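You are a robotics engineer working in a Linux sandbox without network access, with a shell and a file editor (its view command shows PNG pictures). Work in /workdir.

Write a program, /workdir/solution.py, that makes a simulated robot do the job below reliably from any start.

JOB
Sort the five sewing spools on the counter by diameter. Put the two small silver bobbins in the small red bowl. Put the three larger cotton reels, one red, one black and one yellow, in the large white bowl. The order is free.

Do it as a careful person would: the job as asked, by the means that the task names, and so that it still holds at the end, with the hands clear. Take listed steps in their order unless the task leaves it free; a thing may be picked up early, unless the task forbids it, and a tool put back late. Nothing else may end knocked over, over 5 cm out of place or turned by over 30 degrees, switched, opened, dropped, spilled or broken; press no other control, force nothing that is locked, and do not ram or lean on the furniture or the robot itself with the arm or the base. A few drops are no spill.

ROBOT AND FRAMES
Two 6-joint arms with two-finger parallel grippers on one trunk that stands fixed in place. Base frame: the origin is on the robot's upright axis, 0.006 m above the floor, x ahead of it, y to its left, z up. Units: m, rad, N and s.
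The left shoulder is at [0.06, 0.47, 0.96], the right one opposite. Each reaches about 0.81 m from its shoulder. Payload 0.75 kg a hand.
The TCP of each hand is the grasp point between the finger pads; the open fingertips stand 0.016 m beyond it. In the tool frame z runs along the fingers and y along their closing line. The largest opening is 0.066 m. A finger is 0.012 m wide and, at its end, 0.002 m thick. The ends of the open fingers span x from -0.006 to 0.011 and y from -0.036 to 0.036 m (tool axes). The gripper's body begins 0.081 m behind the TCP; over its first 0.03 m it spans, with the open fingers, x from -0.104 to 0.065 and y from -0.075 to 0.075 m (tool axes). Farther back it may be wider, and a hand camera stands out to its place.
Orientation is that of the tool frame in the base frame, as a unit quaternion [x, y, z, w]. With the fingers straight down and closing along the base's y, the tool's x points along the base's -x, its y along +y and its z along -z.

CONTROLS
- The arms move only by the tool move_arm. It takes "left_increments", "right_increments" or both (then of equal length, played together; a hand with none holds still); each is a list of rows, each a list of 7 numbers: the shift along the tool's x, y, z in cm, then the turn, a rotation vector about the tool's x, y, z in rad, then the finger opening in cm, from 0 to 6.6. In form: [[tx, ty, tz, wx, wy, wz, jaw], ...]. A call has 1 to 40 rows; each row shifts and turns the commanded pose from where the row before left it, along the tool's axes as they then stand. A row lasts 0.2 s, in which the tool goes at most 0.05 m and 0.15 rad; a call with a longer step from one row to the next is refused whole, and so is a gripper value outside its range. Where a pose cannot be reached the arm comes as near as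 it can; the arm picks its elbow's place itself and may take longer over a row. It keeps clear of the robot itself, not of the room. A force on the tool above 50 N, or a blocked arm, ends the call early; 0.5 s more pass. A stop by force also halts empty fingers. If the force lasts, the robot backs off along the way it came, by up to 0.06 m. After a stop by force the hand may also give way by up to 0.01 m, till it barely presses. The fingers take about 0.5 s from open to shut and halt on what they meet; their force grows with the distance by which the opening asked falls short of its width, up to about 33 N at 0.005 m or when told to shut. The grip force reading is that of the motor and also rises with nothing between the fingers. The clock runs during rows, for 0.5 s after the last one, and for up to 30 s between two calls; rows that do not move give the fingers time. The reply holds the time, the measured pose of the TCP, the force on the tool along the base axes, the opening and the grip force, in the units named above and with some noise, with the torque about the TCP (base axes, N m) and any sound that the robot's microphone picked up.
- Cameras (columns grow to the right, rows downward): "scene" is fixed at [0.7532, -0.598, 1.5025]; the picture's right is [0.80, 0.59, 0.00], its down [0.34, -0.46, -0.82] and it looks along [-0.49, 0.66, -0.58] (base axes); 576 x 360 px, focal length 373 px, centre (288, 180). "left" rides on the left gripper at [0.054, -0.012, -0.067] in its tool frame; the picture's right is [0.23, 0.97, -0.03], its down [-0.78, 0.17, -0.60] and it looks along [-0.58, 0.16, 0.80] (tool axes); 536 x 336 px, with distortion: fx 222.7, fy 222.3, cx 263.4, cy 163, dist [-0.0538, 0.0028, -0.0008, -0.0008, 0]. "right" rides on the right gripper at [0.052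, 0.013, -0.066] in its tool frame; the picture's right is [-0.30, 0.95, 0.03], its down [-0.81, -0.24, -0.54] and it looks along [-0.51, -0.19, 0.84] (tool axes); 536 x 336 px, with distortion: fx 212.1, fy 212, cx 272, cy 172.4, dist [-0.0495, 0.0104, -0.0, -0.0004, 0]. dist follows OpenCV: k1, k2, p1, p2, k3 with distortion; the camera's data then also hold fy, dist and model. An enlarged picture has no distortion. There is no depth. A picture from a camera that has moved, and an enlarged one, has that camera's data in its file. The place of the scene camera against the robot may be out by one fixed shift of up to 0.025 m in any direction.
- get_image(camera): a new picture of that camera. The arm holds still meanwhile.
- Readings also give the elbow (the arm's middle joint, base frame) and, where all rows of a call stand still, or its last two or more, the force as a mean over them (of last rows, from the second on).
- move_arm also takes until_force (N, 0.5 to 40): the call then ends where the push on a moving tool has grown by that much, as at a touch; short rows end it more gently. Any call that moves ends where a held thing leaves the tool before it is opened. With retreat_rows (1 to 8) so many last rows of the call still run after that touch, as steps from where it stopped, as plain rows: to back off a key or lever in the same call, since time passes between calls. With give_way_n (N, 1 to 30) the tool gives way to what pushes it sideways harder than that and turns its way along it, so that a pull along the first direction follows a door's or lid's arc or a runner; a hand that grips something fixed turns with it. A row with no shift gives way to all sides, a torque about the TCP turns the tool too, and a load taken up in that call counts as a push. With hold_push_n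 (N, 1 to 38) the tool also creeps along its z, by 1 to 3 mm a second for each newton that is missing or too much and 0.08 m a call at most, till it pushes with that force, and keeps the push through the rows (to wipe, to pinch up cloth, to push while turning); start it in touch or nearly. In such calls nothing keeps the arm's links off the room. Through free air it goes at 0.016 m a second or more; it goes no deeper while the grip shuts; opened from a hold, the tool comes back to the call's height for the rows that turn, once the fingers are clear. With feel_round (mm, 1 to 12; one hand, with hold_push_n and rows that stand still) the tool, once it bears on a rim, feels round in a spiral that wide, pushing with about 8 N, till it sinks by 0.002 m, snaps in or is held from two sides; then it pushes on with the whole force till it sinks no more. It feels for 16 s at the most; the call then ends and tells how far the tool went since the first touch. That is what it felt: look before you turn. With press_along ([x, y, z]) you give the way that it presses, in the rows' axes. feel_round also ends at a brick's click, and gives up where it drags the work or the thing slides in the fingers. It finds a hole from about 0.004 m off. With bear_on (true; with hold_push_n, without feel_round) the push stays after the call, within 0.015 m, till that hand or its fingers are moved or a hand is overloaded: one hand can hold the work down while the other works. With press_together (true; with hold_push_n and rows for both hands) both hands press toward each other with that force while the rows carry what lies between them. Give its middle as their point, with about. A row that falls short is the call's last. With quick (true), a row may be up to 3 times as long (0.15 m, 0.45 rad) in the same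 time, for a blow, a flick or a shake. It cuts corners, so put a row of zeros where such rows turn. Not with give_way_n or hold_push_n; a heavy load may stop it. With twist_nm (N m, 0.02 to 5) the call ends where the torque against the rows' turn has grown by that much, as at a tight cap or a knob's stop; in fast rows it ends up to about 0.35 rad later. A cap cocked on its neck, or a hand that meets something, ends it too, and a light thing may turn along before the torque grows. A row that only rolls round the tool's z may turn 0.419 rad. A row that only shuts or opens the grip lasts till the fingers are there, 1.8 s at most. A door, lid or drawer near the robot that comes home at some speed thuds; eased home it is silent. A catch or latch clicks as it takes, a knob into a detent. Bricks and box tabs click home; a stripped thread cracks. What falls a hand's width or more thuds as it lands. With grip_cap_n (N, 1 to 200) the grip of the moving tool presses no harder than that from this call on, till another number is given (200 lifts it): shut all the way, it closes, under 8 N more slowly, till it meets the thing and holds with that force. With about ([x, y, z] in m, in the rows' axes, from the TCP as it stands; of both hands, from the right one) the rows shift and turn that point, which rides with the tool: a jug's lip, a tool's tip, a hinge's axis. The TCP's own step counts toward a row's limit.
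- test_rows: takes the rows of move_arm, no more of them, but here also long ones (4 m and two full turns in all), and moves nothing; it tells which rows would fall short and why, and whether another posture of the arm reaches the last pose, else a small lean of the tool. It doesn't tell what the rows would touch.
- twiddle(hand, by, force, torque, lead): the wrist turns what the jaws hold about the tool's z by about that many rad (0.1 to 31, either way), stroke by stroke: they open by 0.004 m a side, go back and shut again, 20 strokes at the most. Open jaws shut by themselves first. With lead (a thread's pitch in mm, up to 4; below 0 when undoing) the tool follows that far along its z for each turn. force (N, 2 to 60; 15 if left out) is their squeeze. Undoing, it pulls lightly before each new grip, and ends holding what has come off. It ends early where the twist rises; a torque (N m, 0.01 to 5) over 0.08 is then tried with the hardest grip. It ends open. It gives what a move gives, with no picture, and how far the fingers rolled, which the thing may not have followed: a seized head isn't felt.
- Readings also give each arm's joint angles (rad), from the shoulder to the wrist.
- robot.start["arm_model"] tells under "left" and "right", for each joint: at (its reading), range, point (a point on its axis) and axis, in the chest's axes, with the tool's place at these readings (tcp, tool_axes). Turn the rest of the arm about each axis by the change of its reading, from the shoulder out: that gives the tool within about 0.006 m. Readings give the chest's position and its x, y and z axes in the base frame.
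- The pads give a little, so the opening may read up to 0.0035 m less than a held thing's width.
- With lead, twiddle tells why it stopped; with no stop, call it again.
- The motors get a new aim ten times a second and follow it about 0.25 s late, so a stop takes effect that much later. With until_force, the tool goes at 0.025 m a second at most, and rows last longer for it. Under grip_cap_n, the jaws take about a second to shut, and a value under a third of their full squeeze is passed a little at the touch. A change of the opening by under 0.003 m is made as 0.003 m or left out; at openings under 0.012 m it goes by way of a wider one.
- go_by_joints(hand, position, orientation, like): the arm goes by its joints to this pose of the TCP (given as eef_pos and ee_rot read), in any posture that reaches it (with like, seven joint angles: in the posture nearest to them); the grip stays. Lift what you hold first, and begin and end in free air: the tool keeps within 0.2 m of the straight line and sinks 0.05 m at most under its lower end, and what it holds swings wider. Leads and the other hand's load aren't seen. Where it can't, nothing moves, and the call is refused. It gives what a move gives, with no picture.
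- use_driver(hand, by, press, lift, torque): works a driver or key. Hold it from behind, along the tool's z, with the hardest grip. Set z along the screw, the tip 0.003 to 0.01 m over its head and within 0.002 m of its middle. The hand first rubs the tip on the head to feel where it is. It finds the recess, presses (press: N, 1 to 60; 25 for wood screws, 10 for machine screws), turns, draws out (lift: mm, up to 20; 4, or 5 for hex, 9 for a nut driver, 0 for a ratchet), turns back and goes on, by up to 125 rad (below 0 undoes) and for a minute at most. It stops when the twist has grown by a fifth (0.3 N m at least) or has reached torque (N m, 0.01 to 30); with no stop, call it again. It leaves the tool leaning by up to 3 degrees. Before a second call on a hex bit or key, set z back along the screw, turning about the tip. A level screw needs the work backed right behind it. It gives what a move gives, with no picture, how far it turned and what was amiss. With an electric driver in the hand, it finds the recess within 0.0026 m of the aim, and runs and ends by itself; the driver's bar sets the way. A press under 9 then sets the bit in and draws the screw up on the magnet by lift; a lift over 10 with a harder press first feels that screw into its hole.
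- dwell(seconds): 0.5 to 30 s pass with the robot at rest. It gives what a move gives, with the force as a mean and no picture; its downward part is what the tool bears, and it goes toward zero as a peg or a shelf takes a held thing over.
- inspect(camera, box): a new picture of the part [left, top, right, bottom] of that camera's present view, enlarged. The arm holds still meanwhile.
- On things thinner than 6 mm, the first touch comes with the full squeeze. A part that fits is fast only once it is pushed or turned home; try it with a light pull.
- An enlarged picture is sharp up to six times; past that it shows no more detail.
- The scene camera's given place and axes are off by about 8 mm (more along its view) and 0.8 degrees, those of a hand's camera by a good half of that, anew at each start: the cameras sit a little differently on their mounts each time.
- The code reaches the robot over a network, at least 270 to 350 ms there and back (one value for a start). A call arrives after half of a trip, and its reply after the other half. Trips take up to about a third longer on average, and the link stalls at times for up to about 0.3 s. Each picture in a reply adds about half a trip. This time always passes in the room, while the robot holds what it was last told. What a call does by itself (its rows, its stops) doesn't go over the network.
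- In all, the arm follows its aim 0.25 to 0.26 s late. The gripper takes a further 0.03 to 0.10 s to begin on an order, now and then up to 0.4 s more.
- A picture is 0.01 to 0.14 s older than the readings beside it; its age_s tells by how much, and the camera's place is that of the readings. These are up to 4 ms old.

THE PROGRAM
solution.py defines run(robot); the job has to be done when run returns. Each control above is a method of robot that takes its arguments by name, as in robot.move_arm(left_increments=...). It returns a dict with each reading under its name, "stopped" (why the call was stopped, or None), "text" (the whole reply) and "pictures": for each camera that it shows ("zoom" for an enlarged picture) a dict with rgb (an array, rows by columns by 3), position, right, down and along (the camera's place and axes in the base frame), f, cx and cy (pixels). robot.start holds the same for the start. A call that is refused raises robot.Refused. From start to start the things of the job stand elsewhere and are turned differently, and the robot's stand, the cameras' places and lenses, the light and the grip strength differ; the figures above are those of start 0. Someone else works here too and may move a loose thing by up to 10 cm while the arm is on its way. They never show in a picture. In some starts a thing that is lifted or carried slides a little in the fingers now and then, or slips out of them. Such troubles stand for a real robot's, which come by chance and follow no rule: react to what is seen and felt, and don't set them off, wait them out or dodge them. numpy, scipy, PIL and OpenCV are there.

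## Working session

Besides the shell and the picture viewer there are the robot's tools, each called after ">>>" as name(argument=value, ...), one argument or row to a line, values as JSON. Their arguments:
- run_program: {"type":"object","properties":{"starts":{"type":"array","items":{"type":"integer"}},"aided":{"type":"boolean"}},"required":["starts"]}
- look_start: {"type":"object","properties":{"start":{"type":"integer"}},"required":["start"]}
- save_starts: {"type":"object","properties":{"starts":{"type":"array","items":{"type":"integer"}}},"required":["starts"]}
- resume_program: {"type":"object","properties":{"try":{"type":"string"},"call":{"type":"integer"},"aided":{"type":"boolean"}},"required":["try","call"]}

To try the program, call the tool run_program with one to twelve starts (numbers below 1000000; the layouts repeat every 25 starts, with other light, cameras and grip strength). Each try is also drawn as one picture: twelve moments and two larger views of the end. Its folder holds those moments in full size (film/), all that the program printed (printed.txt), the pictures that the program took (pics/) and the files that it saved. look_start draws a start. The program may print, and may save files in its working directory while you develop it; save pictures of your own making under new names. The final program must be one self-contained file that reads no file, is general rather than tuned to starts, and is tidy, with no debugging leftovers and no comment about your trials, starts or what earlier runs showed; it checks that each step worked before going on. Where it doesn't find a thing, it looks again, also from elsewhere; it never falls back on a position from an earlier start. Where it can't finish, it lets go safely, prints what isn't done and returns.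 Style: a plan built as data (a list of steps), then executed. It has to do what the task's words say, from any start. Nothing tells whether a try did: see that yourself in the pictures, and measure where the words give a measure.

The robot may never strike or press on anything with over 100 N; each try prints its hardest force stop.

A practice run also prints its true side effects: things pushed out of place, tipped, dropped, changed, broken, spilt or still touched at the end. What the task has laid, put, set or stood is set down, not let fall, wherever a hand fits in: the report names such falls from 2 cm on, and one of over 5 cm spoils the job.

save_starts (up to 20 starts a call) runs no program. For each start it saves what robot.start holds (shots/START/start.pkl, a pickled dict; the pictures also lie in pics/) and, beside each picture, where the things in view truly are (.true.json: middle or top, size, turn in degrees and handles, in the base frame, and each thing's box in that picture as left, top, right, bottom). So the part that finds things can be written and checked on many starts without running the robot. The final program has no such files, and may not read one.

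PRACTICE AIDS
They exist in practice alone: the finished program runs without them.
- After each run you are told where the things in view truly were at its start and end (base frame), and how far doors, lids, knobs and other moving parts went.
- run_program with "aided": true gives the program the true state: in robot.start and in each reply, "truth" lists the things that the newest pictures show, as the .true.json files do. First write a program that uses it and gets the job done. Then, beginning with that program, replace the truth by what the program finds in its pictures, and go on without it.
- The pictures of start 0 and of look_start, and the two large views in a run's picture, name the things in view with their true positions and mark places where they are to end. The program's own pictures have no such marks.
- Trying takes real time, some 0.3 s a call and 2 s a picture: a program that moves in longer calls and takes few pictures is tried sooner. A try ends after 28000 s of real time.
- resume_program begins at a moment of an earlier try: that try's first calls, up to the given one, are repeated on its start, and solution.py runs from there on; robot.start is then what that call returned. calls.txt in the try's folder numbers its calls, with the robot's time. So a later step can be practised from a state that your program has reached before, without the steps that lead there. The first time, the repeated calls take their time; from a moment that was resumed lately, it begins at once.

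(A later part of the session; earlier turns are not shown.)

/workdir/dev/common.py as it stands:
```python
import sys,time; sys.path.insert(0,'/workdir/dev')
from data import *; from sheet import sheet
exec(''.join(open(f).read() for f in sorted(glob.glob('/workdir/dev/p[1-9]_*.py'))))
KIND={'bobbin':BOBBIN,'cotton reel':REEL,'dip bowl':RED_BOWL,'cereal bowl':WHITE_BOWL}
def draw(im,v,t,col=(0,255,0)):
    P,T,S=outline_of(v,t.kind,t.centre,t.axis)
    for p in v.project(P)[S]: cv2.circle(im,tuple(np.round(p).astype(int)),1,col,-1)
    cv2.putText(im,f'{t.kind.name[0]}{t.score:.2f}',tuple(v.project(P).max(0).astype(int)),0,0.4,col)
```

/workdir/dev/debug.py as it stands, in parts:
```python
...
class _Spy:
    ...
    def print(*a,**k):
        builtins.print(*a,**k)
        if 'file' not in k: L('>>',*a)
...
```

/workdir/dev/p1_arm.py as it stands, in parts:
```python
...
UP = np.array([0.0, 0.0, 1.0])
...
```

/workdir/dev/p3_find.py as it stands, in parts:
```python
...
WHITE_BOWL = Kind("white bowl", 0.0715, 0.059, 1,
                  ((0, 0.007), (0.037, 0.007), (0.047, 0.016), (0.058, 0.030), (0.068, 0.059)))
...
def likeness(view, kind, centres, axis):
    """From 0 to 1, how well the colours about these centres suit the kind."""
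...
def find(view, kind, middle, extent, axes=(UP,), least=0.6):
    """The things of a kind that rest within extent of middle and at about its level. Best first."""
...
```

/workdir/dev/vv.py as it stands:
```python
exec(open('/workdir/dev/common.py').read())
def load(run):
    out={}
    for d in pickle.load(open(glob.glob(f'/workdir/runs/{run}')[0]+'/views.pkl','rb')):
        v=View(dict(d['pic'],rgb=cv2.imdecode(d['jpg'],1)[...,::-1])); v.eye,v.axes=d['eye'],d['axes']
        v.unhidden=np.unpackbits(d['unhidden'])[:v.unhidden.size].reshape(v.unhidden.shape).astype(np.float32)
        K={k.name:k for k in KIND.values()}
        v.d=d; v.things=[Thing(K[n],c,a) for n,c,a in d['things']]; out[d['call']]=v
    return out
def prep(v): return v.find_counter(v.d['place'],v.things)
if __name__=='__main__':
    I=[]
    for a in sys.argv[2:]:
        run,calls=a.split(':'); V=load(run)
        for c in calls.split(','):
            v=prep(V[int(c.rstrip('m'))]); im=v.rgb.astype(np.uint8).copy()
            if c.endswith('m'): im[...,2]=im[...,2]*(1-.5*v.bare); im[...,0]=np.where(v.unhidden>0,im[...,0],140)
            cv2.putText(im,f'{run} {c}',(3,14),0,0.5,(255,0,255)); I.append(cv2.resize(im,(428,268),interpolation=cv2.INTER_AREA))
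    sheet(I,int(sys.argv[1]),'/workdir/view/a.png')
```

View /workdir/view/a.png

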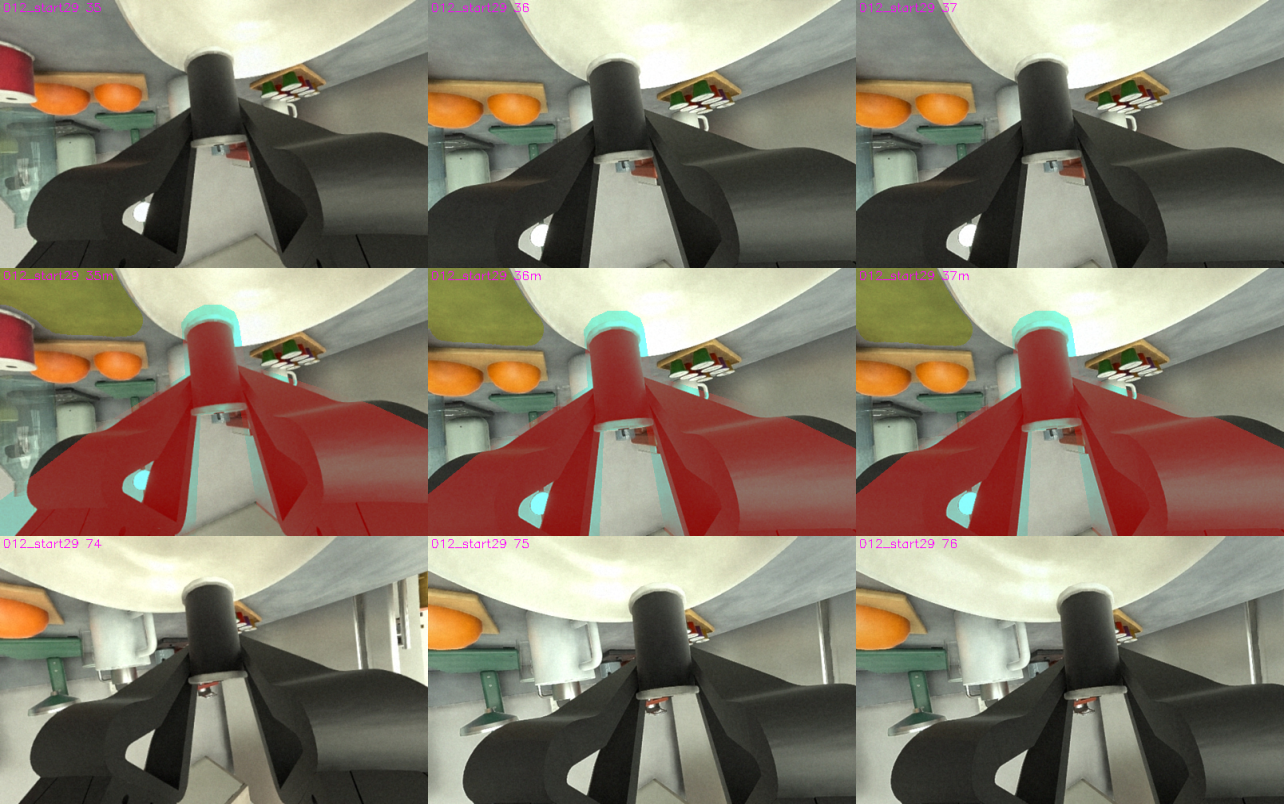

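```bash
cd /workdir; for s in 1 7; do echo "== $s"; grep -B7 -A4 '>>' runs/012_start$s/log.txt | cut -c1-420; done
```

```text
== 1
[27 55s]   seen cot [505.  18. 932.] s0.96 err[ 3.3  2.2 -6.7] t0 level 909.1 skew [ 3.8 -1.9 -1.6]
[30 64s]   settled [-1.8 -2.3  1.7] [0.1 0.2 0.3]
[32 69s]   took 26.3 [ 9.2  0.  17.7]
[32 69s] PUT left cot [505.  18. 932.] s0.96 e None None
[32 69s]   release tilt 25 swing 0 open 35 cost 0.19 at [437. 296. 961.]
[34 75s]   carried at 168.6 w 26.3
[35 75s]   held: true - thought (tool) [ 0.3 -2.5 -3.7] tilt 0 thought 0
[37 75s] >> Planning anew: the white bowl is not where it was thought to be.
[39 81s] SET_DOWN left cot [505.  18. 932.] s0.96 e left None
[39 81s]   release tilt 25 swing 30 open 35 cost 0.63 at [462. 126. 954.]
[40 84s]   carried at 168.7 w 26.3
[41 84s]   held: true - thought (tool) [ 2.2 -4.5 -4.4] tilt 2 thought 0
--
[173 356s]   seen red [ 522. -243.  934.] s0.98 err[ 1.4 -2.8 -2.5] t0 level 912.1 skew [-2.8 -1.3  1.4]
[173 356s]   release tilt 17 swing 0 open 27 cost 1.60 at [ 535. -237.  941.]
[175 362s]   settled [ 0.4 -1.1 -0.1] [-0.1  0.2 -0.2]
[178 368s] CHECK_BOWL right red [ 522. -243.  934.] s0.9 None None
[182 372s]   seen red [ 523. -242.  935.] s0.98 err[ 0.7 -2.4 -0.7] t0 level 912.2 skew [-2.8 -1.3  1.5]
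[183 372s]   in bowl: bob [ 532. -239.  932.] s0.90 err[-1.9 -2.1  3.8] t0
[183 372s] PICK left bob [600. 153. 918.] s0.56 e right None
[183 372s] >> Planning anew: a better look has ruled out one bobbin.
[183 372s] PICK right bob [564. -69. 917.] s0.89 e None None
[186 379s]   seen bob [552. -71. 918.] s0.94 err[ 0.8 -2.2 -2.6] t0 level 912.3 skew [-2.9 -1.4  1.5]
[186 379s]   grasp tilt 25 swing 0 open 44 cost 0.38 at [550. -72. 932.]
[189 385s]   seen bob [554. -71. 920.] s0.95 err[ 2.7 -2.4 -0.5] t0 level 912.6 skew [-2.8 -1.4  1.6]
--
[196 401s]   held: true - thought (tool) [1.1 3.9 1.6] tilt 23 thought 26
[197 401s]   seen red [ 524. -244.  935.] s0.98 err[ 1.6 -3.9 -1.3] t0 level 912.7 skew [-2.9 -1.4  1.5]
[197 401s]   release tilt 1 swing 0 open 27 cost 5.33 at [ 516. -248.  949.]
[199 407s]   settled [ 0.4  0.1 -0.4] [ 0.2 -0.1 -0.1]
[202 413s] CHECK_BOWL right red [ 524. -244.  935.] s0.9 None None
[206 418s]   seen red [ 523. -242.  934.] s0.98 err[ 0.9 -1.9 -1.5] t0 level 912.8 skew [-2.9 -1.4  1.6]
[207 418s]   in bowl: bob [ 532. -239.  932.] s0.90 err[-1.8 -1.6  4.4] t0 | bob [ 518. -244.  933.] s0.95 err[-2.1 -2.7  4. ] t5
[208 424s] >> calls 208 clock 424.2 cpu 103
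== 7
[94 210s]   seen cot [364.  -5. 923.] s0.96 err[ 2.1  0.8 -1.6] t0 level 899.9 skew [ 1.4 -0.   0.7]
[97 219s]   settled [-0.5  0.9 -2.4] [0.2 0.2 0.1]
[99 223s]   took 25.9 [ 2.4 -0.  14. ]
[99 223s] PUT left cot [364.  -5. 923.] s0.96 e None None
[99 223s]   release tilt 5 swing 60 open 35 cost 1.49 at [444. 146. 946.]
[101 230s]   carried at 109.9 w 25.9
[102 230s]   held: true - thought (tool) [ 2.2  0.2 -0.5] tilt 2 thought 0
[104 230s] >> Planning anew: the white bowl is not where it was thought to be.
[106 236s] SET_DOWN left cot [364.  -5. 923.] s0.96 e left None
[106 236s]   release tilt 5 swing 0 open 35 cost 0.38 at [403.  58. 939.]
[108 243s]   carried at 162.7 w 25.9
[109 243s]   held: true - thought (tool) [ 1.1 -2.3 -0.7] tilt 0 thought 0
--
[211 465s]   release tilt 16 swing 0 open 27 cost 1.63 at [ 417. -341.  927.]
[213 472s]   settled [-0.2 -0.7  1.1] [ 0.1  0.3 -0.3]
[219 483s]   settled [ 0.1 -0.5  0.1] [-0.1 -0.1 -0.1]
[223 492s] CHECK_BOWL right red [ 406. -345.  921.] s0.9 None None
[227 496s]   seen red [ 408. -346.  920.] s0.97 err[-0.1 -1.1 -1. ] t0 level 900.1 skew [ 0.4 -0.3 -0.1]
[228 496s]   in bowl: bob [ 411. -343.  917.] s0.90 err[-2.3 -1.8  2.8] t0
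[228 496s] PICK left bob [504.  30. 906.] s0.93 e right None
[228 496s] >> Planning anew: a better look has ruled out one bobbin.
[228 496s] PICK right bob [323. -99. 905.] s0.89 e None None
[231 503s]   seen bob [ 323. -100.  905.] s0.90 err[ 0.4 -3.5 -1. ] t0 level 900.0 skew [ 0.4 -0.3 -0.1]
[231 503s]   grasp tilt 0 swing 0 open 44 cost 0.01 at [325. -97. 917.]
[234 508s]   seen bob [ 323. -100.  906.] s0.90 err[-0.  -3.5 -0. ] t0 level 900.0 skew [ 0.4 -0.4 -0.2]
--
[241 525s]   held: true - thought (tool) [-1.   1.3 -0.4] tilt 9 thought 8
[242 525s]   seen red [ 408. -345.  922.] s0.97 err[ 0.4 -0.1  0.8] t0 level 900.1 skew [ 0.4 -0.4 -0.2]
[242 525s]   release tilt 8 swing 0 open 27 cost 6.18 at [ 423. -340.  938.]
[244 532s]   settled [0.5 1.1 0.1] [-0.1  0.  -0.1]
[247 539s] CHECK_BOWL right red [ 408. -345.  922.] s0.9 None None
[251 542s]   seen red [ 409. -345.  920.] s0.97 err[ 0.6 -0.4 -0.6] t0 level 900.0 skew [ 0.4 -0.4 -0.2]
[252 542s]   in bowl: bob [ 411. -342.  917.] s0.90 err[-1.6 -1.1  2.8] t0 | bob [ 420. -337.  928.] s0.90 err[-1.3 -1.3  2.4] t0
[253 548s] >> calls 253 clock 548.1 cpu 109
```

```bash
cd /workdir; grep -B22 -A22 'clings' runs/012_start2/log.txt | cut -c1-260
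```

```text
[161 328s]   grasp tilt 5 swing 0 open 44 cost 0.02 at [341. -18. 934.]
[164 333s]   seen bob [339. -19. 921.] s0.96 err[-0.8  1.3 -0.3] t0 level 915.1 skew [ 0.4  0.1 -0.5]
[166 340s]   settled [-0.2 -0.9 -1.2] [0.2 0.  0. ]
[168 344s]   took 19.7 [ 1.4 -0.  11. ]
[168 344s] PUT right bob [339. -19. 921.] s0.96 e None None
[168 344s]   release tilt 11 swing 0 open 27 cost 5.92 at [ 351. -123.  955.]
[170 349s]   carried at 73.5 w 19.0
[171 349s]   held: true - thought (tool) [-0.3 -0.9 -0. ] tilt 16 thought 16
[172 349s]   seen red [ 347. -131.  935.] s0.98 err[-0.7  1.2  0. ] t0 level 915.1 skew [ 0.4  0.1 -0.5]
[172 349s]   release tilt 3 swing 0 open 27 cost 5.98 at [ 340. -140.  945.]
[173 354s]   carried at 68.9 w 19.0
[174 354s]   held: true - thought (tool) [ 0.4 -0.9  0.1] tilt 7 thought 8
[175 354s]   seen red [ 347. -132.  938.] s0.98 err[-1.3 -0.1  3. ] t0 level 915.2 skew [ 0.3  0.  -0.6]
[175 354s]   release tilt 11 swing 0 open 27 cost 5.18 at [ 340. -140.  942.]
[176 359s]   carried at 68.7 w 19.0
[177 359s]   held: true - thought (tool) [ 0.6 -0.9 -0.5] tilt 15 thought 16
[178 359s]   seen red [ 349. -132.  935.] s0.98 err[ 0.8  0.3 -0.1] t0 level 915.2 skew [ 0.3  0.1 -0.6]
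[178 359s]   release tilt 11 swing 0 open 27 cost 6.12 at [ 342. -140.  947.]
[181 367s]   settled [-0.4  0.   2.2] [ 0.1 -0.   0.2]
[186 376s]   settled [ 0.  -0.8 -0. ] [-0.3  0.1 -0. ]
[192 386s]   settled [ 0.9 -0.4 -1.5] [-0.2 -0.  -0. ]
[199 398s]   settled [-0.5  0.2  3.2] [0.  0.1 0.3]
[204 406s] >> Planning anew: the bobbin clings to the right hand.
[206 409s] SET_DOWN right bob [ 339. -142.  939.] s0.9 right None
[206 409s]   release tilt 5 swing 0 open 27 cost 0.17 at [342. -31. 933.]
[208 413s]   carried at 68.7 w 19.0
[209 413s]   held: true - thought (tool) [ 0.8 -0.6 -0.2] tilt 5 thought 1
[209 413s]   release tilt 5 swing 0 open 27 cost 0.17 at [342. -31. 933.]
[211 420s]   settled [-0.4  1.4 -0.3] [ 0.1 -0.2  0.1]
[214 426s] PICK right bob [342. -30. 922.] s0.96 e None None
[218 430s]   seen bob [342. -28. 920.] s0.96 err[ 0.7  1.7 -1. ] t0 level 915.0 skew [ 0.1 -0.  -0.9]
[218 430s]   grasp tilt 5 swing 0 open 44 cost 0.02 at [343. -27. 933.]
[221 435s]   seen bob [340. -28. 921.] s0.96 err[-0.8  1.7 -0.3] t0 level 915.0 skew [ 0.2 -0.  -1. ]
[223 442s]   settled [-1.   0.5  0.7] [ 0.  -0.   0.2]
[225 445s]   took 19.4 [ 2.7 -0.  11.2]
[225 445s] PUT right bob [340. -28. 921.] s0.96 e None None
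[225 445s]   release tilt 11 swing 0 open 26 cost 4.83 at [ 336. -143.  942.]
[227 450s]   carried at 74.0 w 19.0
[228 450s]   held: true - thought (tool) [ 1.6 -1.  -0.3] tilt 15 thought 16
[229 450s]   seen red [ 345. -136.  938.] s0.98 err[-0.8 -0.1  2.9] t0 level 915.1 skew [ 0.1 -0.1 -1. ]
[229 450s]   release tilt 11 swing 0 open 26 cost 5.38 at [ 339. -143.  947.]
[232 459s]   settled [0.5 1.6 0.6] [-0.2  0.3  0.1]
[238 469s]   settled [-1.1  0.7  1.1] [0.1 0.1 0. ]
[244 480s]   settled [ 0.3  1.5 -0.8] [0.1 0.2 0. ]
[250 490s]   settled [-0.1 -0.5 -1.4] [-0.1  0.1 -0.1]
[255 499s] >> Planning anew: the bobbin clings to the right hand.
[257 501s] SET_DOWN right bob [ 336. -147.  935.] s0.9 right None
[257 501s]   release tilt 5 swing 0 open 26 cost 0.16 at [341. -32. 933.]
[259 506s]   carried at 69.7 w 19.0
[260 506s]   held: true - thought (tool) [ 1.2 -0.1 -0.7] tilt 6 thought 0
[260 506s]   release tilt 5 swing 0 open 26 cost 0.16 at [341. -32. 933.]
[262 512s]   settled [0.7 1.5 1. ] [-0.1  0.   0.3]
[267 521s]   settled [-0.5 -0.1  1.7] [-0.1 -0.2  0.1]
[273 531s]   settled [1.1 0.1 0.4] [-0.3  0.   0. ]
[277 539s] PICK right bob [342. -34. 922.] s0.96 e None None
[281 543s]   seen bob [341. -31. 920.] s0.96 err[ 1.3  1.8 -0.5] t0 level 915.0 skew [ 0.1 -0.1 -1. ]
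[281 543s]   grasp tilt 5 swing 0 open 44 cost 0.02 at [342. -30. 933.]
[284 548s]   seen bob [340. -31. 921.] s0.96 err[ 0.   1.6 -0.1] t0 level 915.0 skew [ 0.1 -0.  -1. ]
[287 556s]   settled [-0.2 -0.8 -0. ] [-0.2  0.   0.2]
[289 560s]   took 19.4 [ 3.8  0.  12.7]
[289 560s] PUT right bob [340. -31. 921.] s0.96 e None None
[289 560s]   release tilt 11 swing 0 open 26 cost 4.36 at [ 333. -146.  943.]
[291 565s]   carried at 72.7 w 19.4
[292 565s]   held: true - thought (tool) [ 1.6 -1.3  0.2] tilt 15 thought 16
[293 565s]   seen red [ 341. -141.  938.] s0.98 err[-0.7  0.3  2.7] t0 level 915.0 skew [-0.  -0.1 -1. ]
[293 565s]   release tilt 11 swing 0 open 26 cost 5.38 at [ 336. -147.  948.]
[295 572s]   settled [ 0.9 -1.2 -0.7] [-0.1  0.2 -0. ]
[298 578s] CHECK_BOWL right red [ 341. -141.  938.] s0.9 None None
```

```bash
cd /workdir; cat > dev/t_cling.py <<'E'
import re,sys,glob
for f in sorted(sum([glob.glob(f'/workdir/runs/{p}_*/log.txt') for p in sys.argv[1:]],[])):
    cur=None
    for l in open(f):
        if 'grasp tilt' in l: g=l.split('grasp')[1].split('open')[0]
        if ' took ' in l: cur=dict(t=l.split('took')[1].strip(),n=0,w=[],g=g,st=0,r='')
        elif cur:
            if 'settled' in l: cur['n']+=1
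            if 'carried' in l: cur['w'].append(l.split()[-1])
            if 'release' in l: cur['r']=l.split('release')[1].split('swing')[0]
            if re.search(r'\] [A-Z]',l):
                cur['st']+=1
                if cur['st']==1: cur['k']=l.split('] ')[1][:12]
                if cur['st']==2:
                    if 'bob' in cur['k'] or cur['n']>1: print(f.split('/')[3],cur['k'],cur['g'],cur['t'],cur['w'][-1:],cur['r'],'CLING'*(cur['n']>1),cur['n'])
                    cur=None
E
python3 dev/t_cling.py 010 011 012; cat dev/x_stick.py; ls runs/012_start2; ls runs/012_start2/film | head -30; sed -n 178,206p runs/012_start2/calls.txt | cut -c1-200
```

```text
012_start12 PUT left bob  tilt 35 swing 0  20.0 [ 5.1 -0.  12.8] ['20.0']  tilt 35   1
012_start12 PUT left bob  tilt 35 swing 0  20.0 [ 5.9 -0.  12.2] ['20.0']  tilt 35   1
012_start2 SET_DOWN lef  tilt 5 swing 0  19.7 [ 3.2 -0.  12.2] ['19.0']  tilt 5  CLING 4
012_start2 PUT right bo  tilt 5 swing 0  19.7 [ 1.4 -0.  11. ] ['19.0']  tilt 11  CLING 4
012_start2 PUT right bo  tilt 5 swing 0  19.4 [ 2.7 -0.  11.2] ['19.0']  tilt 11  CLING 4
012_start21 PUT left bob  tilt 20 swing 0  19.7 [ 3.2  0.  13. ] ['19.7']  tilt 20   1
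012_start21 PUT left bob  tilt 20 swing 0  19.4 [ 2.8  0.  12.3] ['19.4']  tilt 12   1
012_start7 PUT right bo  tilt 0 swing 0  19.8 [ 1.8  0.  10. ] ['18.5']  tilt 16  CLING 2

def _run(robot):
    job=Job(robot); c=job.counter; job.survey(Step('survey'))
    sp=min(c.loose(BOBBIN),key=lambda s:effort(job.nearest_hand(s.top),s.top)); h=job.nearest_hand(sp.top)
    rng=np.random.default_rng(int(sp.centre[0]*1e5)); first=True
    def stuck():
        h.look(); u=_true(sp); return u['foot_top_z'][0]-c.level>0.008,u
    for i in range(14):
        if first: job.go_and_look(h,sp.top,0.11); c.examine(h,sp); first=False
        g=plan_grasp(h,sp,c.terrain(sp),rng.uniform(0,.4)); h.jaw=g.opening
        hover=g.position+0.02*UP-0.04*g.axes[:,2]; h.move(hover,g.axes); c.examine(h,sp)
        dz=rng.choice([-0.001,0.001,0.003,0.005]); F=int(rng.choice([200,200,12,6]))
        p=grasp_position(sp,g.axes,sp.centre[2]-sp.half_height)+dz*UP
        h.settle(p,g.axes); h.grip(0,grip_cap_n=F); w=h.width; p=h.position
        h.move(p+0.025*UP,g.axes,0.015); held=stuck()[0]
        h.settle(p+0.002*UP,g.axes); w2=h.width; h.grip(w+0.01); h.move(p+0.02*UP,g.axes,0.015)
        s,u=stuck(); print(f'tilt {np.degrees(tilt_of(g.axes)):.0f} dz {dz*1000:.0f} F {F} w {w*1000:.1f} {w2*1000:.1f} held {held}','STUCK' if s else '',u['tilt'])
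        if s:
            for name in('regrip','shake','press'):
                if name=='regrip': h.grip(0,grip_cap_n=4); h.grip(0.03)
                if name=='shake': h.play([[0,0,-1,0,0,0,3],[0,0,0,0,0,0,3],[0,0,1,0,0,0,3],[0,0,0,0,0,0,3]]*2,quick=True)
                if name=='press': h.settle(p-0.003*UP,g.axes); h.grip(0.045); h.move(p+0.02*UP,g.axes,0.015)
                s,u=stuck(); print('   ',name,s)
                if not s: break
            if s: return
calls.txt
film
film.png
log.txt
pics
printed.txt
solution.py
views.pkl
00_0s.png
01_19s.png
02_46s.png
03_85s.png
04_112s.png
05_142s.png
06_182s.png
07_228s.png
08_282s.png
09_391s.png
10_483s.png
11_589s.png
178 361.7 s inspect
179 363.9 s move_arm
180 365.6 s move_arm
181 367.1 s move_arm
182 368.8 s move_arm
183 370.3 s move_arm
184 372.5 s move_arm
185 373.5 s move_arm
186 375.6 s move_arm
187 377.4 s move_arm
188 378.6 s move_arm
189 380.5 s move_arm
190 382.6 s move_arm
191 383.7 s move_arm
192 385.8 s move_arm
193 387.5 s move_arm
194 389.0 s move_arm
195 390.9 s move_arm
196 393.0 s move_arm
197 394.1 s move_arm
198 396.1 s move_arm
199 397.6 s move_arm
200 399.3 s move_arm
201 401.2 s move_arm
202 403.1 s move_arm
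203 405.1 s move_arm
204 406.2 s move_arm
205 407.8 s move_arm
206 408.9 s move_arm
```

```bash
cd /workdir; sed -i "s/\[1\]\[:12\]/[1][:18]/" dev/t_cling.py; python3 dev/t_cling.py 011 012 | cut -c1-130
```

```text
011_start0 PUT right bob [445  tilt 40 swing 50  20.2 [ 6.8  0.  12.9] ['20.0']  tilt 24   1
011_start0 PUT right bob [514  tilt 15 swing 0  20.2 [ 3.2  0.  11.5] ['20.2']  tilt 23   1
011_start10 PUT right bob [ 28  tilt 0 swing 0  20.0 [1.9 0.  9.5] ['20.0']  tilt 16   1
011_start10 PUT right bob [ 48  tilt 0 swing 0  19.1 [ 2.  -0.  10.1] ['19.1']  tilt 16   1
011_start3 PUT right bob [ 37  tilt 5 swing 20  20.0 [ 2.8 -0.  10.8] ['19.8']  tilt 13   1
011_start3 SET_DOWN left bob   tilt 20 swing 0  20.0 [ 3.4 -0.  11.7] ['19.8']  tilt 20   1
011_start3 PUT right bob [417  tilt 5 swing 0  19.6 [ 2.5  0.  12.7] ['19.6']  tilt 21   1
011_start4 PUT right bob [ 44  tilt 5 swing 0  19.8 [ 3.5 -0.  11.8] ['19.7']  tilt 21   1
011_start4 PUT right bob [ 45  tilt 5 swing 0  19.5 [ 2.7  0.  10.7] ['19.5']  tilt 3   1
011_start5 SET_DOWN left bob   tilt 30 swing 60  20.0 [ 5.2  0.  11.8] ['20.0']  tilt 30   1
011_start5 PUT right bob [520  tilt 25 swing 0  19.6 [ 5.4  0.  14. ] ['19.6']  tilt 9   1
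011_start5 PUT right bob [ 55  tilt 15 swing -30  19.6 [ 3.4  0.  13.6] ['19.6']  tilt 23   1
011_start8 SET_DOWN left bob   tilt 5 swing 0  19.7 [ 2.7  0.  10.7] ['19.7']  tilt 5   1
011_start8 PUT right bob [367  tilt 5 swing 0  20.2 [ 2.2 -0.  10.4] ['19.6']  tilt 13   1
011_start8 PUT right bob [349  tilt 25 swing 0  20.0 [ 5.8  0.  13.1] ['20.0']  tilt 9   1
012_start1 PUT right bob [428  tilt 25 swing 0  19.9 [ 4.7  0.  12.7] ['19.8']  tilt 17   1
012_start1 PUT right bob [554  tilt 25 swing 0  19.9 [ 2.4 -0.  11. ] ['19.8']  tilt 1   1
012_start12 PUT left bob [393.  tilt 35 swing 0  20.0 [ 5.1 -0.  12.8] ['20.0']  tilt 35   1
012_start12 PUT left bob [520.  tilt 35 swing 0  20.0 [ 5.9 -0.  12.2] ['20.0']  tilt 35   1
012_start2 PUT right bob [ 47  tilt 15 swing 0  20.1 [ 3.7 -0.  11.2] ['20.1']  tilt 23   1
012_start2 SET_DOWN left bob   tilt 5 swing 0  19.7 [ 3.2 -0.  12.2] ['19.0']  tilt 5  CLING 4
012_start2 PUT right bob [339  tilt 5 swing 0  19.7 [ 1.4 -0.  11. ] ['19.0']  tilt 11  CLING 4
012_start2 PUT right bob [340  tilt 5 swing 0  19.4 [ 2.7 -0.  11.2] ['19.0']  tilt 11  CLING 4
012_start2 PUT right bob [340  tilt 5 swing 0  19.4 [ 3.8  0.  12.7] ['19.4']  tilt 11   1
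012_start21 PUT left bob [278.  tilt 20 swing 0  19.7 [ 3.2  0.  13. ] ['19.7']  tilt 20   1
012_start21 PUT left bob [295.  tilt 20 swing 0  19.4 [ 2.8  0.  12.3] ['19.4']  tilt 12   1
012_start7 SET_DOWN left bob   tilt 20 swing 10  20.0 [ 5.  -0.  11.7] ['19.4']  tilt 13   1
012_start7 PUT right bob [354  tilt 0 swing 0  19.8 [ 1.8  0.  10. ] ['18.5']  tilt 16  CLING 2
012_start7 PUT right bob [ 32  tilt 0 swing 0  20.0 [ 0.8 -0.   9.8] ['20.0']  tilt 8   1
```

```bash
cd /workdir; python3 dev/vv.py 3 012_start1:35,36,37 012_start7:102,103,104; grep 'seen whi' runs/012_start1/log.txt | head -4;  grep 'seen whi' runs/012_start7/log.txt | head -8; for s in 12 21; do echo "== $s"; grep -B3 -A3 'anew' runs/012_start$s/log.txt | cut -c1-330; done
```

```text
[18 38s]   seen whi [415. 295. 945.] s0.97 err[-0.2  5.9  0.1] t0 level 915.6 skew [ 1.4 -1.3  0. ]
[54 109s]   seen whi [414. 289. 946.] s0.97 err[-0.7 -0.2  1.2] t0 level 909.8 skew [ 3.6 -2.  -1.8]
[71 142s]   seen whi [418. 292. 945.] s0.97 err[ 2.6  3.3 -0.3] t0 level 911.5 skew [ 3.1 -2.3 -2.9]
[81 160s]   seen whi [415. 290. 946.] s0.97 err[0.4 1.3 0.9] t0 level 911.8 skew [ 3.  -2.3 -3.2]
[15 35s]   seen whi [466. 161. 932.] s0.98 err[2.9 4.2 1.6] t0 level 902.1 skew [ 0.9 -0.2  0. ]
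[53 123s]   seen whi [464. 157. 931.] s0.98 err[ 1.3 -0.2  0.8] t0 level 900.1 skew [1.3 0.  0.3]
[56 127s]   seen whi [464. 156. 931.] s0.98 err[ 0.9 -0.5  1. ] t0 level 900.2 skew [1.3 0.  0.3]
[65 145s]   seen whi [465. 160. 931.] s0.98 err[2.2 2.5 1.2] t0 level 900.3 skew [1.4 0.  0.5]
[121 266s]   seen whi [465. 159. 931.] s0.97 err[1.9 2.4 0.6] t0 level 900.0 skew [ 1.4 -0.   0.7]
[141 314s]   seen whi [467. 159. 930.] s0.97 err[3.9 1.8 0.4] t0 level 900.1 skew [ 1.5 -0.1  1. ]
[150 335s]   seen whi [465. 159. 931.] s0.97 err[2.3 2.  1.4] t0 level 900.1 skew [ 1.5 -0.1  0.8]
[165 367s]   seen whi [459. 155. 928.] s0.97 err[-4.  -2.1 -1.6] t0 level 899.7 skew [1.6 0.  2.2]
== 12
[20 43s]   grasp tilt 0 swing 0 open 53 cost 0.01 at [395. 271. 953.]
[23 48s]   seen cot [394. 272. 937.] s0.95 err[-1.3 -0.8  0.1] t0 level 913.3 skew [-0.9  0.5 -0. ]
[25 54s]   settled [ 0.1  0.4 -0.8] [0.2 0.  0. ]
[27 60s] >> Planning anew: the left hand missed the cotton reel.
[27 60s] PICK left cot [394. 272. 937.] s0.95 e None None
[32 64s] >> Planning anew: the cotton reel is not where it was thought to be.
[32 64s] LOOK_OVER left None None [0.4 0.3 0.9]
[34 69s]   known: whi [353. 404. 944.] s0.95 err[-1.1 -2.9  2.5] t0 | red [516. -14. 936.] s0.96 err[-3.4  1.   2.5] t0 | cot [480.  85. 936.] s0.90 err[12.  -3.7 -1. ] t0 | bob [390. 144. 921.] s0.82 err[-2.1 -0.1  1.9] t0 | bob [516. 150. 919.] s0.84 err[-3.4  0.3  0.2] t0 | cot [508.  81. 939.] s0.88 err[-4.  -0.4  2. ] t0
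[34 69s] CHECK_BOWL left whi [353. 404. 944.] s0.95 e None None
== 21
[42 84s]   seen whi [335. 385. 952.] s0.98 err[0.7 0.7 3.2] t0 level 920.7 skew [3.2 2.  0. ]
[43 84s]   in bowl: cot [353. 391. 952.] s0.96 err[1.3 1.1 0.9] t0
[43 84s] PICK left cot [481. 102. 936.] s0.95 e None None
[47 91s] >> Planning anew: the cotton reel is not where it was thought to be.
[47 91s] PICK left cot [402. 258. 944.] s0.96 e None None
[50 98s]   seen cot [406. 259. 944.] s0.96 err[ 1.5 -3.4  0.2] t0 level 920.5 skew [3.3 2.2 0.1]
[50 98s]   grasp tilt 0 swing 0 open 53 cost 0.01 at [408. 257. 960.]
--
[70 141s]   seen whi [335. 384. 952.] s0.98 err[1.  0.3 3.1] t0 level 920.6 skew [ 3.3  2.1 -0.1]
[71 141s]   in bowl: cot [353. 390. 952.] s0.96 err[1.4 0.3 1. ] t0 | cot [331. 364. 952.] s0.96 err[0.6 0.8 1.5] t0
[71 141s] PICK left cot [484. 102. 936.] s0.94 e None None
[75 151s] >> Planning anew: the cotton reel is not where it was thought to be.
[75 151s] PICK left cot [433.  98. 945.] s0.92 e None None
[78 158s]   seen cot [434.  99. 944.] s0.92 err[-0.9 -6.4 -0.1] t0 level 920.5 skew [ 3.3  2.1 -0.1]
[78 158s]   grasp tilt 5 swing 20 open 53 cost 0.05 at [436.  98. 960.]
```

View /workdir/view/a.png

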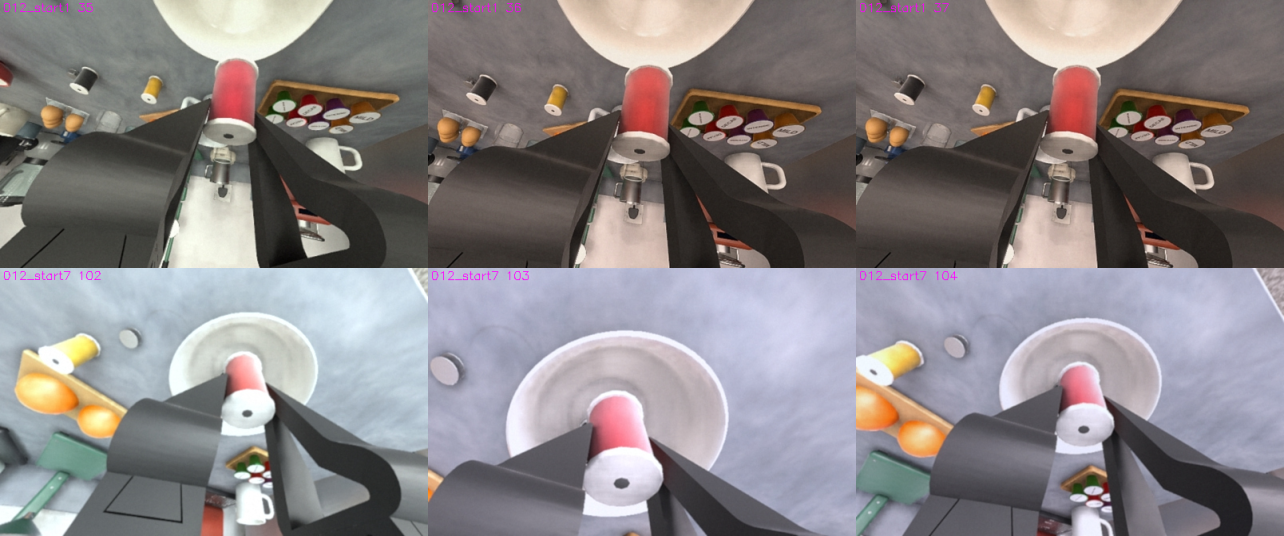

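```bash
cd /workdir; sed -n 1,45p runs/012_start7/log.txt | cut -c1-200; cat > /tmp/t1.py <<'E'
import sys; sys.path.insert(0,'/workdir/dev')
from vv import *
np.set_printoptions(precision=3,suppress=True)
for run,cs in (('012_start7',(102,103,104)),('012_start1',(35,36)),('012_start29',(35,36))):
  V=load(run)
  for c in cs:
    v=prep(V[c]); T=[u for u in v.d['truth'] if u['name']=='cereal bowl']
    print(run,c,v.eye,v.d['place'],[u['centre'] for u in T],v.grey)
    for t in find(v,WHITE_BOWL,v.d['place'],0.045,least=0.1):
        print('  ',t.centre,t.axis,t.score,likeness(v,t.kind,t.centre,t.axis),t.doubt)
    if T: print('  true like',likeness(v,WHITE_BOWL,np.array(T[0]['centre']),UP))
E
python3 /tmp/t1.py
```

```text
[0 0s] SURVEY None None None None
[6 8s]   scene: whi [454. 154. 942.] s0.96  | red [ 398. -359.  932.] s0.92  | bob [ 310. -105.  918.] s0.77  | cot [ 463. -170.  936.] s0.91  | cot [508. -95. 936.] s0.93  | cot [529. -31. 936.] s0.9
[6 8s] CHECK_BOWL right red [ 398. -359.  932.] s0.9 None None
[10 23s]   seen red [ 404. -346.  926.] s0.96 err[-4.2 -1.1  5.4] t0 level 905.9 skew [ 0.5  0.5 -0. ]
[11 23s]   in bowl: 
[11 23s] CHECK_BOWL left whi [454. 154. 942.] s0.96 e None None
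[15 35s]   seen whi [466. 161. 932.] s0.98 err[2.9 4.2 1.6] t0 level 902.1 skew [ 0.9 -0.2  0. ]
[16 35s]   in bowl: 
[16 35s] LOOK_OVER right None None [ 0.4 -0.1  0.9]
[19 49s]   known: whi [466. 161. 932.] s0.98 err[2.9 4.2 1.6] t0 | red [ 404. -346.  926.] s0.96 err[-4.2 -1.1  5.4] t0 | bob [321. -99. 908.] s0.82 err[-2.3 -3.4  2. ] t0 | cot [ 469. -163.  926.] s0
[19 49s] PICK right cot [ 469. -163.  926.] s0.9 left None
[22 54s]   seen cot [ 472. -161.  925.] s0.94 err[-1.1 -2.7 -0. ] t0 level 901.8 skew [ 0.5 -0.1 -0. ]
[22 54s]   grasp tilt 5 swing 0 open 53 cost 0.02 at [ 474. -159.  942.]
[25 60s]   seen cot [ 472. -160.  924.] s0.94 err[-0.5 -2.1 -1.1] t0 level 900.9 skew [ 0.5 -0.2 -0.1]
[27 67s]   settled [ 1.3 -0.3 -0.5] [ 0.  -0.1  0. ]
[29 71s]   took 25.9 [ 3.5  0.  12. ]
[29 71s] SET_DOWN right cot [ 472. -160.  924.] s0.9 left None
[29 71s]   release tilt 5 swing 0 open 35 cost 0.59 at [372.  -2. 938.]
[31 76s]   carried at 94.0 w 25.9
[32 76s]   held: true - thought (tool) [-1.8  1.8 -0.2] tilt 0 thought 0
[32 76s]   release tilt 5 swing 0 open 35 cost 0.59 at [372.  -2. 938.]
[34 82s]   settled [-0.1  0.9 -1.1] [ 0.  -0.1 -0. ]
[37 89s] PICK left cot [371.  -4. 925.] s0.94 e None None
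[42 101s]   seen cot [373.   1. 924.] s0.94 err[ 3.3  2.4 -1.5] t0 level 900.0 skew [ 1.1  0.1 -0. ]
[42 101s]   grasp tilt 5 swing 0 open 53 cost 0.02 at [374.  -0. 940.]
[45 106s]   seen cot [372.  -0. 924.] s0.94 err[ 1.7  0.5 -1.3] t0 level 899.9 skew [1.3 0.1 0.2]
[47 113s]   settled [ 0.9 -0.4 -0.9] [0.  0.1 0.1]
[49 117s]   took 25.9 [ 3.1 -0.  15.1]
[49 117s] PUT left cot [372.  -0. 924.] s0.94 e None None
[49 117s]   release tilt 5 swing 0 open 35 cost 0.01 at [479. 159. 947.]
[51 123s]   carried at 109.5 w 25.9
[52 123s]   held: true - thought (tool) [ 1.  -0.9 -2. ] tilt 0 thought 0
[53 123s]   seen whi [464. 157. 931.] s0.98 err[ 1.3 -0.2  0.8] t0 level 900.1 skew [1.3 0.  0.3]
[53 123s]   release tilt 5 swing 0 open 35 cost 0.01 at [487. 153. 947.]
[54 127s]   carried at 104.7 w 25.9
[55 127s]   held: true - thought (tool) [ 1.2 -1.2 -1.6] tilt 0 thought 0
[56 127s]   seen whi [464. 156. 931.] s0.98 err[ 0.9 -0.5  1. ] t0 level 900.2 skew [1.3 0.  0.3]
[56 127s]   release tilt 5 swing 0 open 35 cost 0.01 at [486. 152. 948.]
[58 134s]   settled [-1.1 -0.5 -1.2] [0.1 0.2 0.2]
[61 141s] CHECK_BOWL left whi [464. 156. 931.] s0.98 e None None
[65 145s]   seen whi [465. 160. 931.] s0.98 err[2.2 2.5 1.2] t0 level 900.3 skew [1.4 0.  0.5]
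[66 145s]   in bowl: cot [481. 158. 933.] s0.94 err[0.3 3.5 0.8] t0
[66 145s] PICK right cot [522. -76. 924.] s0.93 e left None
[70 158s]   seen cot [517. -88. 923.] s0.94 err[-0.  -2.5 -1.6] t0 level 900.4 skew [ 0.5 -0.2 -0. ]
[70 158s]   grasp tilt 15 swing -10 open 53 cost 0.15 at [518. -88. 941.]
012_start7 102 [0.395 0.096 1.076] [0.456 0.162 0.9  ] [[0.463, 0.157, 0.93]] [183.99  199.475 210.745]
   [0.465 0.159 0.932] [-0.02  -0.008  1.   ] 0.6428531888517953 0.7455777724583944 [0.    0.    0.    0.007 0.009 0.2  ]
  true like 1.0
012_start7 103 [0.395 0.096 1.076] [0.456 0.162 0.9  ] [[0.463, 0.157, 0.93]] [174.6   175.254 198.232]
   [0.465 0.159 0.932] [-0.021 -0.007  1.   ] 0.5823375735513211 0.6654776732126871 [0.    0.    0.    0.005 0.006 0.2  ]
  true like 0.7850778698921204
012_start7 104 [0.395 0.096 1.076] [0.456 0.162 0.9  ] [[0.463, 0.157, 0.93]] [166.71  167.343 189.216]
   [0.465 0.159 0.932] [-0.02 -0.01  1.  ] 0.5880184664101898 0.6658425529797872 [0.    0.    0.    0.006 0.007 0.2  ]
  true like 0.7915792465209961
012_start1 35 [0.371 0.308 1.116] [0.415 0.295 0.909] [[0.415, 0.289, 0.945]] [120.358 125.491 122.886]
   [0.416 0.294 0.943] [-0.005 -0.012  1.   ] 0.7731843637364911 1.0 [0.001 0.002 0.003 0.037 0.062 0.2  ]
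  true like 1.0
012_start1 36 [0.371 0.308 1.116] [0.415 0.295 0.909] [[0.415, 0.289, 0.945]] [114.324 106.627 105.407]
   [0.416 0.294 0.943] [-0.     0.006  1.   ] 0.7687758085561888 1.0 [0.001 0.002 0.002 0.034 0.063 0.2  ]
  true like 1.0
012_start29 35 [ 0.497 -0.017  1.043] [0.549 0.039 0.921] [[0.548, 0.035, 0.949]] [125.305 128.887 119.326]
   [0.549 0.071 0.953] [0.024 0.07  0.997] 0.6480089325473062 1.0 [0.002 0.001 0.002 0.014 0.014 0.199]
  true like 1.0
012_start29 36 [ 0.497 -0.017  1.043] [0.549 0.039 0.921] [[0.548, 0.035, 0.949]] [128.574 134.261 125.026]
   [0.545 0.068 0.954] [0.01  0.061 0.998] 0.6237169176483693 1.0 [0.002 0.001 0.002 0.012 0.011 0.199]
  true like 1.0
```

```bash
cd /workdir/dev; cat t_det.py; cat t_all.py | head -40; cat sub.py; grep 'scene:' ../runs/012_start21/log.txt
```

```text
exec(open('/workdir/dev/vv.py').read().split("if __name__")[0])
from multiprocessing import Pool
import os
def do(run):
    out=[]
    for c,v in load(run).items():
        by=v.d['by']; tag='bowl' if 'count_in' in by else 'glance' if 'glance' in by else 'zoom' if 'examine' in by else 'tile'
        if tag not in TAGS or (tag=='tile' and v.focal[0]<520): continue
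        prep(v); pl=v.d['place'].copy(); ext={'bowl':.043,'glance':.2,'zoom':.06,'tile':.42}[tag]
        if tag=='bowl': v.crowded=True; v.bare[:]=0; pl[2]+=.007
        F=find_spools(v,pl,ext,LY,0.4); T=[t for t in v.d['truth'] if t['name'] in('bobbin','cotton reel')]; used=[]
        B=[t for t in v.d['truth'] if 'bowl' in t['name']]
        for t in T:
            k=KIND[t['name']]; C=np.array(t['centre']); up=not 45<t['tilt']<135; inb=any(apart(C,b['centre'])<.05 for b in B)
            m=sorted([f for f in F if f.kind is k and f.upright==up and apart(f.centre,C)<(.05 if tag=='tile' else .016 if tag=='bowl' else .028)],key=lambda f:apart(f.centre,C)); used+=m
            if apart(C,pl)<ext-.015 and C[2]<pl[2]+.045 and (tag=='bowl')==inb and (tag=='bowl' or v.sees(Thing(k,C,UP).hull(.002)).all()):
                out.append((tag,k.name,up,True,m[0].score if m else 0,f'{run}:{c}'))
        out+=[(tag,f.kind.name,f.upright,False,f.score,f'{run}:{c}') for f in F if f not in used]
    return out
TAGS=os.environ.get('T','bowl zoom').split(); LY=(REEL,BOBBIN) if os.environ.get('LY') else ()
if __name__=='__main__':
    R=[f.split('/')[-2] for p in sys.argv[1:] for f in sorted(glob.glob(f'/workdir/runs/{p}/views.pkl'))]
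    with Pool(2) as p: O=sum(p.map(do,R,1),[])
    for key in sorted({o[:4] for o in O}):
        S=sorted([o[4:] for o in O if o[:4]==key],reverse=not key[3])
        print(key[0],key[1][:3],'up' if key[2] else 'LYING','true' if key[3] else 'FALSE',len(S),'med %.2f'%np.median([s[0] for s in S]),' '.join(f"{s:.2f}({w.replace('_start','s')})" for s,w in S[:5]),[round(100*s) for s,_ in S[5:12]])
exec(open('/workdir/dev/common.py').read())
shift=pickle.load(open('dev/camshift.pkl','rb'))
from multiprocessing import Pool
def mk(n,l,mid):
    v=View(l['pic'])
    if l['cam']!='scene':
        v.eye=v.eye+l['R']@shift[n,l['cam']]; [v.hide(l['p']+finger_corners(l['w'],sd)@l['R'].T) for sd in(1,-1)]
    return v.find_counter(mid)
def do(a):
    n,st,log=a; R=[]; FP=[]; M=np.mean([t['centre'] for t in st['truth'] if 'bowl' in t['name']],0)
    for i,l in enumerate(log):
        if l['tag']=='fingers': continue
        T=[t for t in l['truth'] if t['name'] in KIND]
        if not T: continue
        mid=M.copy() if l['tgt'] is None else np.array(l['tgt']['centre']); mid[2]=T[0]['foot_top_z'][0]; v=mk(n,l,mid)
        ext=0.42 if l['tgt'] is None else 0.17 if l['tag']=='high' else 0.12
        A=find_spools(v,mid,ext,least=0.3) if l['tag']!='scene' else []
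        if l['tag'] in('scene','high'): A+=find(v,RED_BOWL,mid,ext,least=.3)+find(v,WHITE_BOWL,mid,ext,least=.3)
        for name,k in KIND.items():
            if (l['tag']=='scene' and not k.inside) or (k.inside and l['tag'] not in('scene','high')): continue
            F=[f for f in A if f.kind is k]; used=[]
            for t in T:
                c=np.array(t['centre'])
                if t['name']!=name: continue
                ok=[f for f in F if apart(f.centre,c)<0.06 and apart(f.centre,c)<=min(apart(f.centre,u['centre']) for u in T if u['name']==name)+0.02]; used+=ok[:1] if k is BOBBIN else ok
                if apart(c,mid)<ext-0.03 and (v.sees(c+CUBE*[k.radius+.005,k.radius+.005,k.height/2]).all() or k.inside):
                    R.append((n,i,l['tag'],name,c,ok[0] if ok else None,l['tgt'] is not None and apart(l['tgt']['centre'],c)<0.001))
            FP+=[(n,i,l['tag'],name,f) for f in F if f not in used and f.score>0.3]
    return R,FP
if __name__=='__main__':
    RR=list(runs())
    with Pool(2) as p: out=p.map(do,RR)
    R=sum([o[0] for o in out],[]); FP=sum([o[1] for o in out],[])
    for tag in('scene','tile','high','highzoom','lowzoom'):
        for name in KIND:
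            S=sorted(round(100*r[5].score) if r[5] else 0 for r in R if r[2]==tag and r[3]==name and (r[6] or tag in('scene','tile')))
            if S: print(tag,name,len(S),S[:7],'med',np.median(S),'FP',sorted([round(100*f[4].score) for f in FP if f[2]==tag and f[3]==name])[::-1][:6])
    I=[]
    for n,st,log in RR[:12:2]:
        M=np.mean([t['centre'] for t in st['truth'] if 'bowl' in t['name']],0); M[2]=.91
def sub(f,a,b):
    import glob
    f=glob.glob(f'/workdir/dev/{f}*.py')[0]; s=open(f).read(); assert s.count(a)==1,(f,a,s.count(a)); open(f,'w').write(s.replace(a,b))
[5 4s]   scene: whi [363. 393. 941.] s0.98  | red [407. -73. 932.] s0.96  | cot [481. 102. 936.] s0.95  | cot [484. 102. 936.] s0.94  | bob [333. 119. 918.] s0.78  | bob [312. 170. 918.] s0.78  | cot [498. 216. 936.] s0.94  | cot [442. 267. 936.] s0.94 
```

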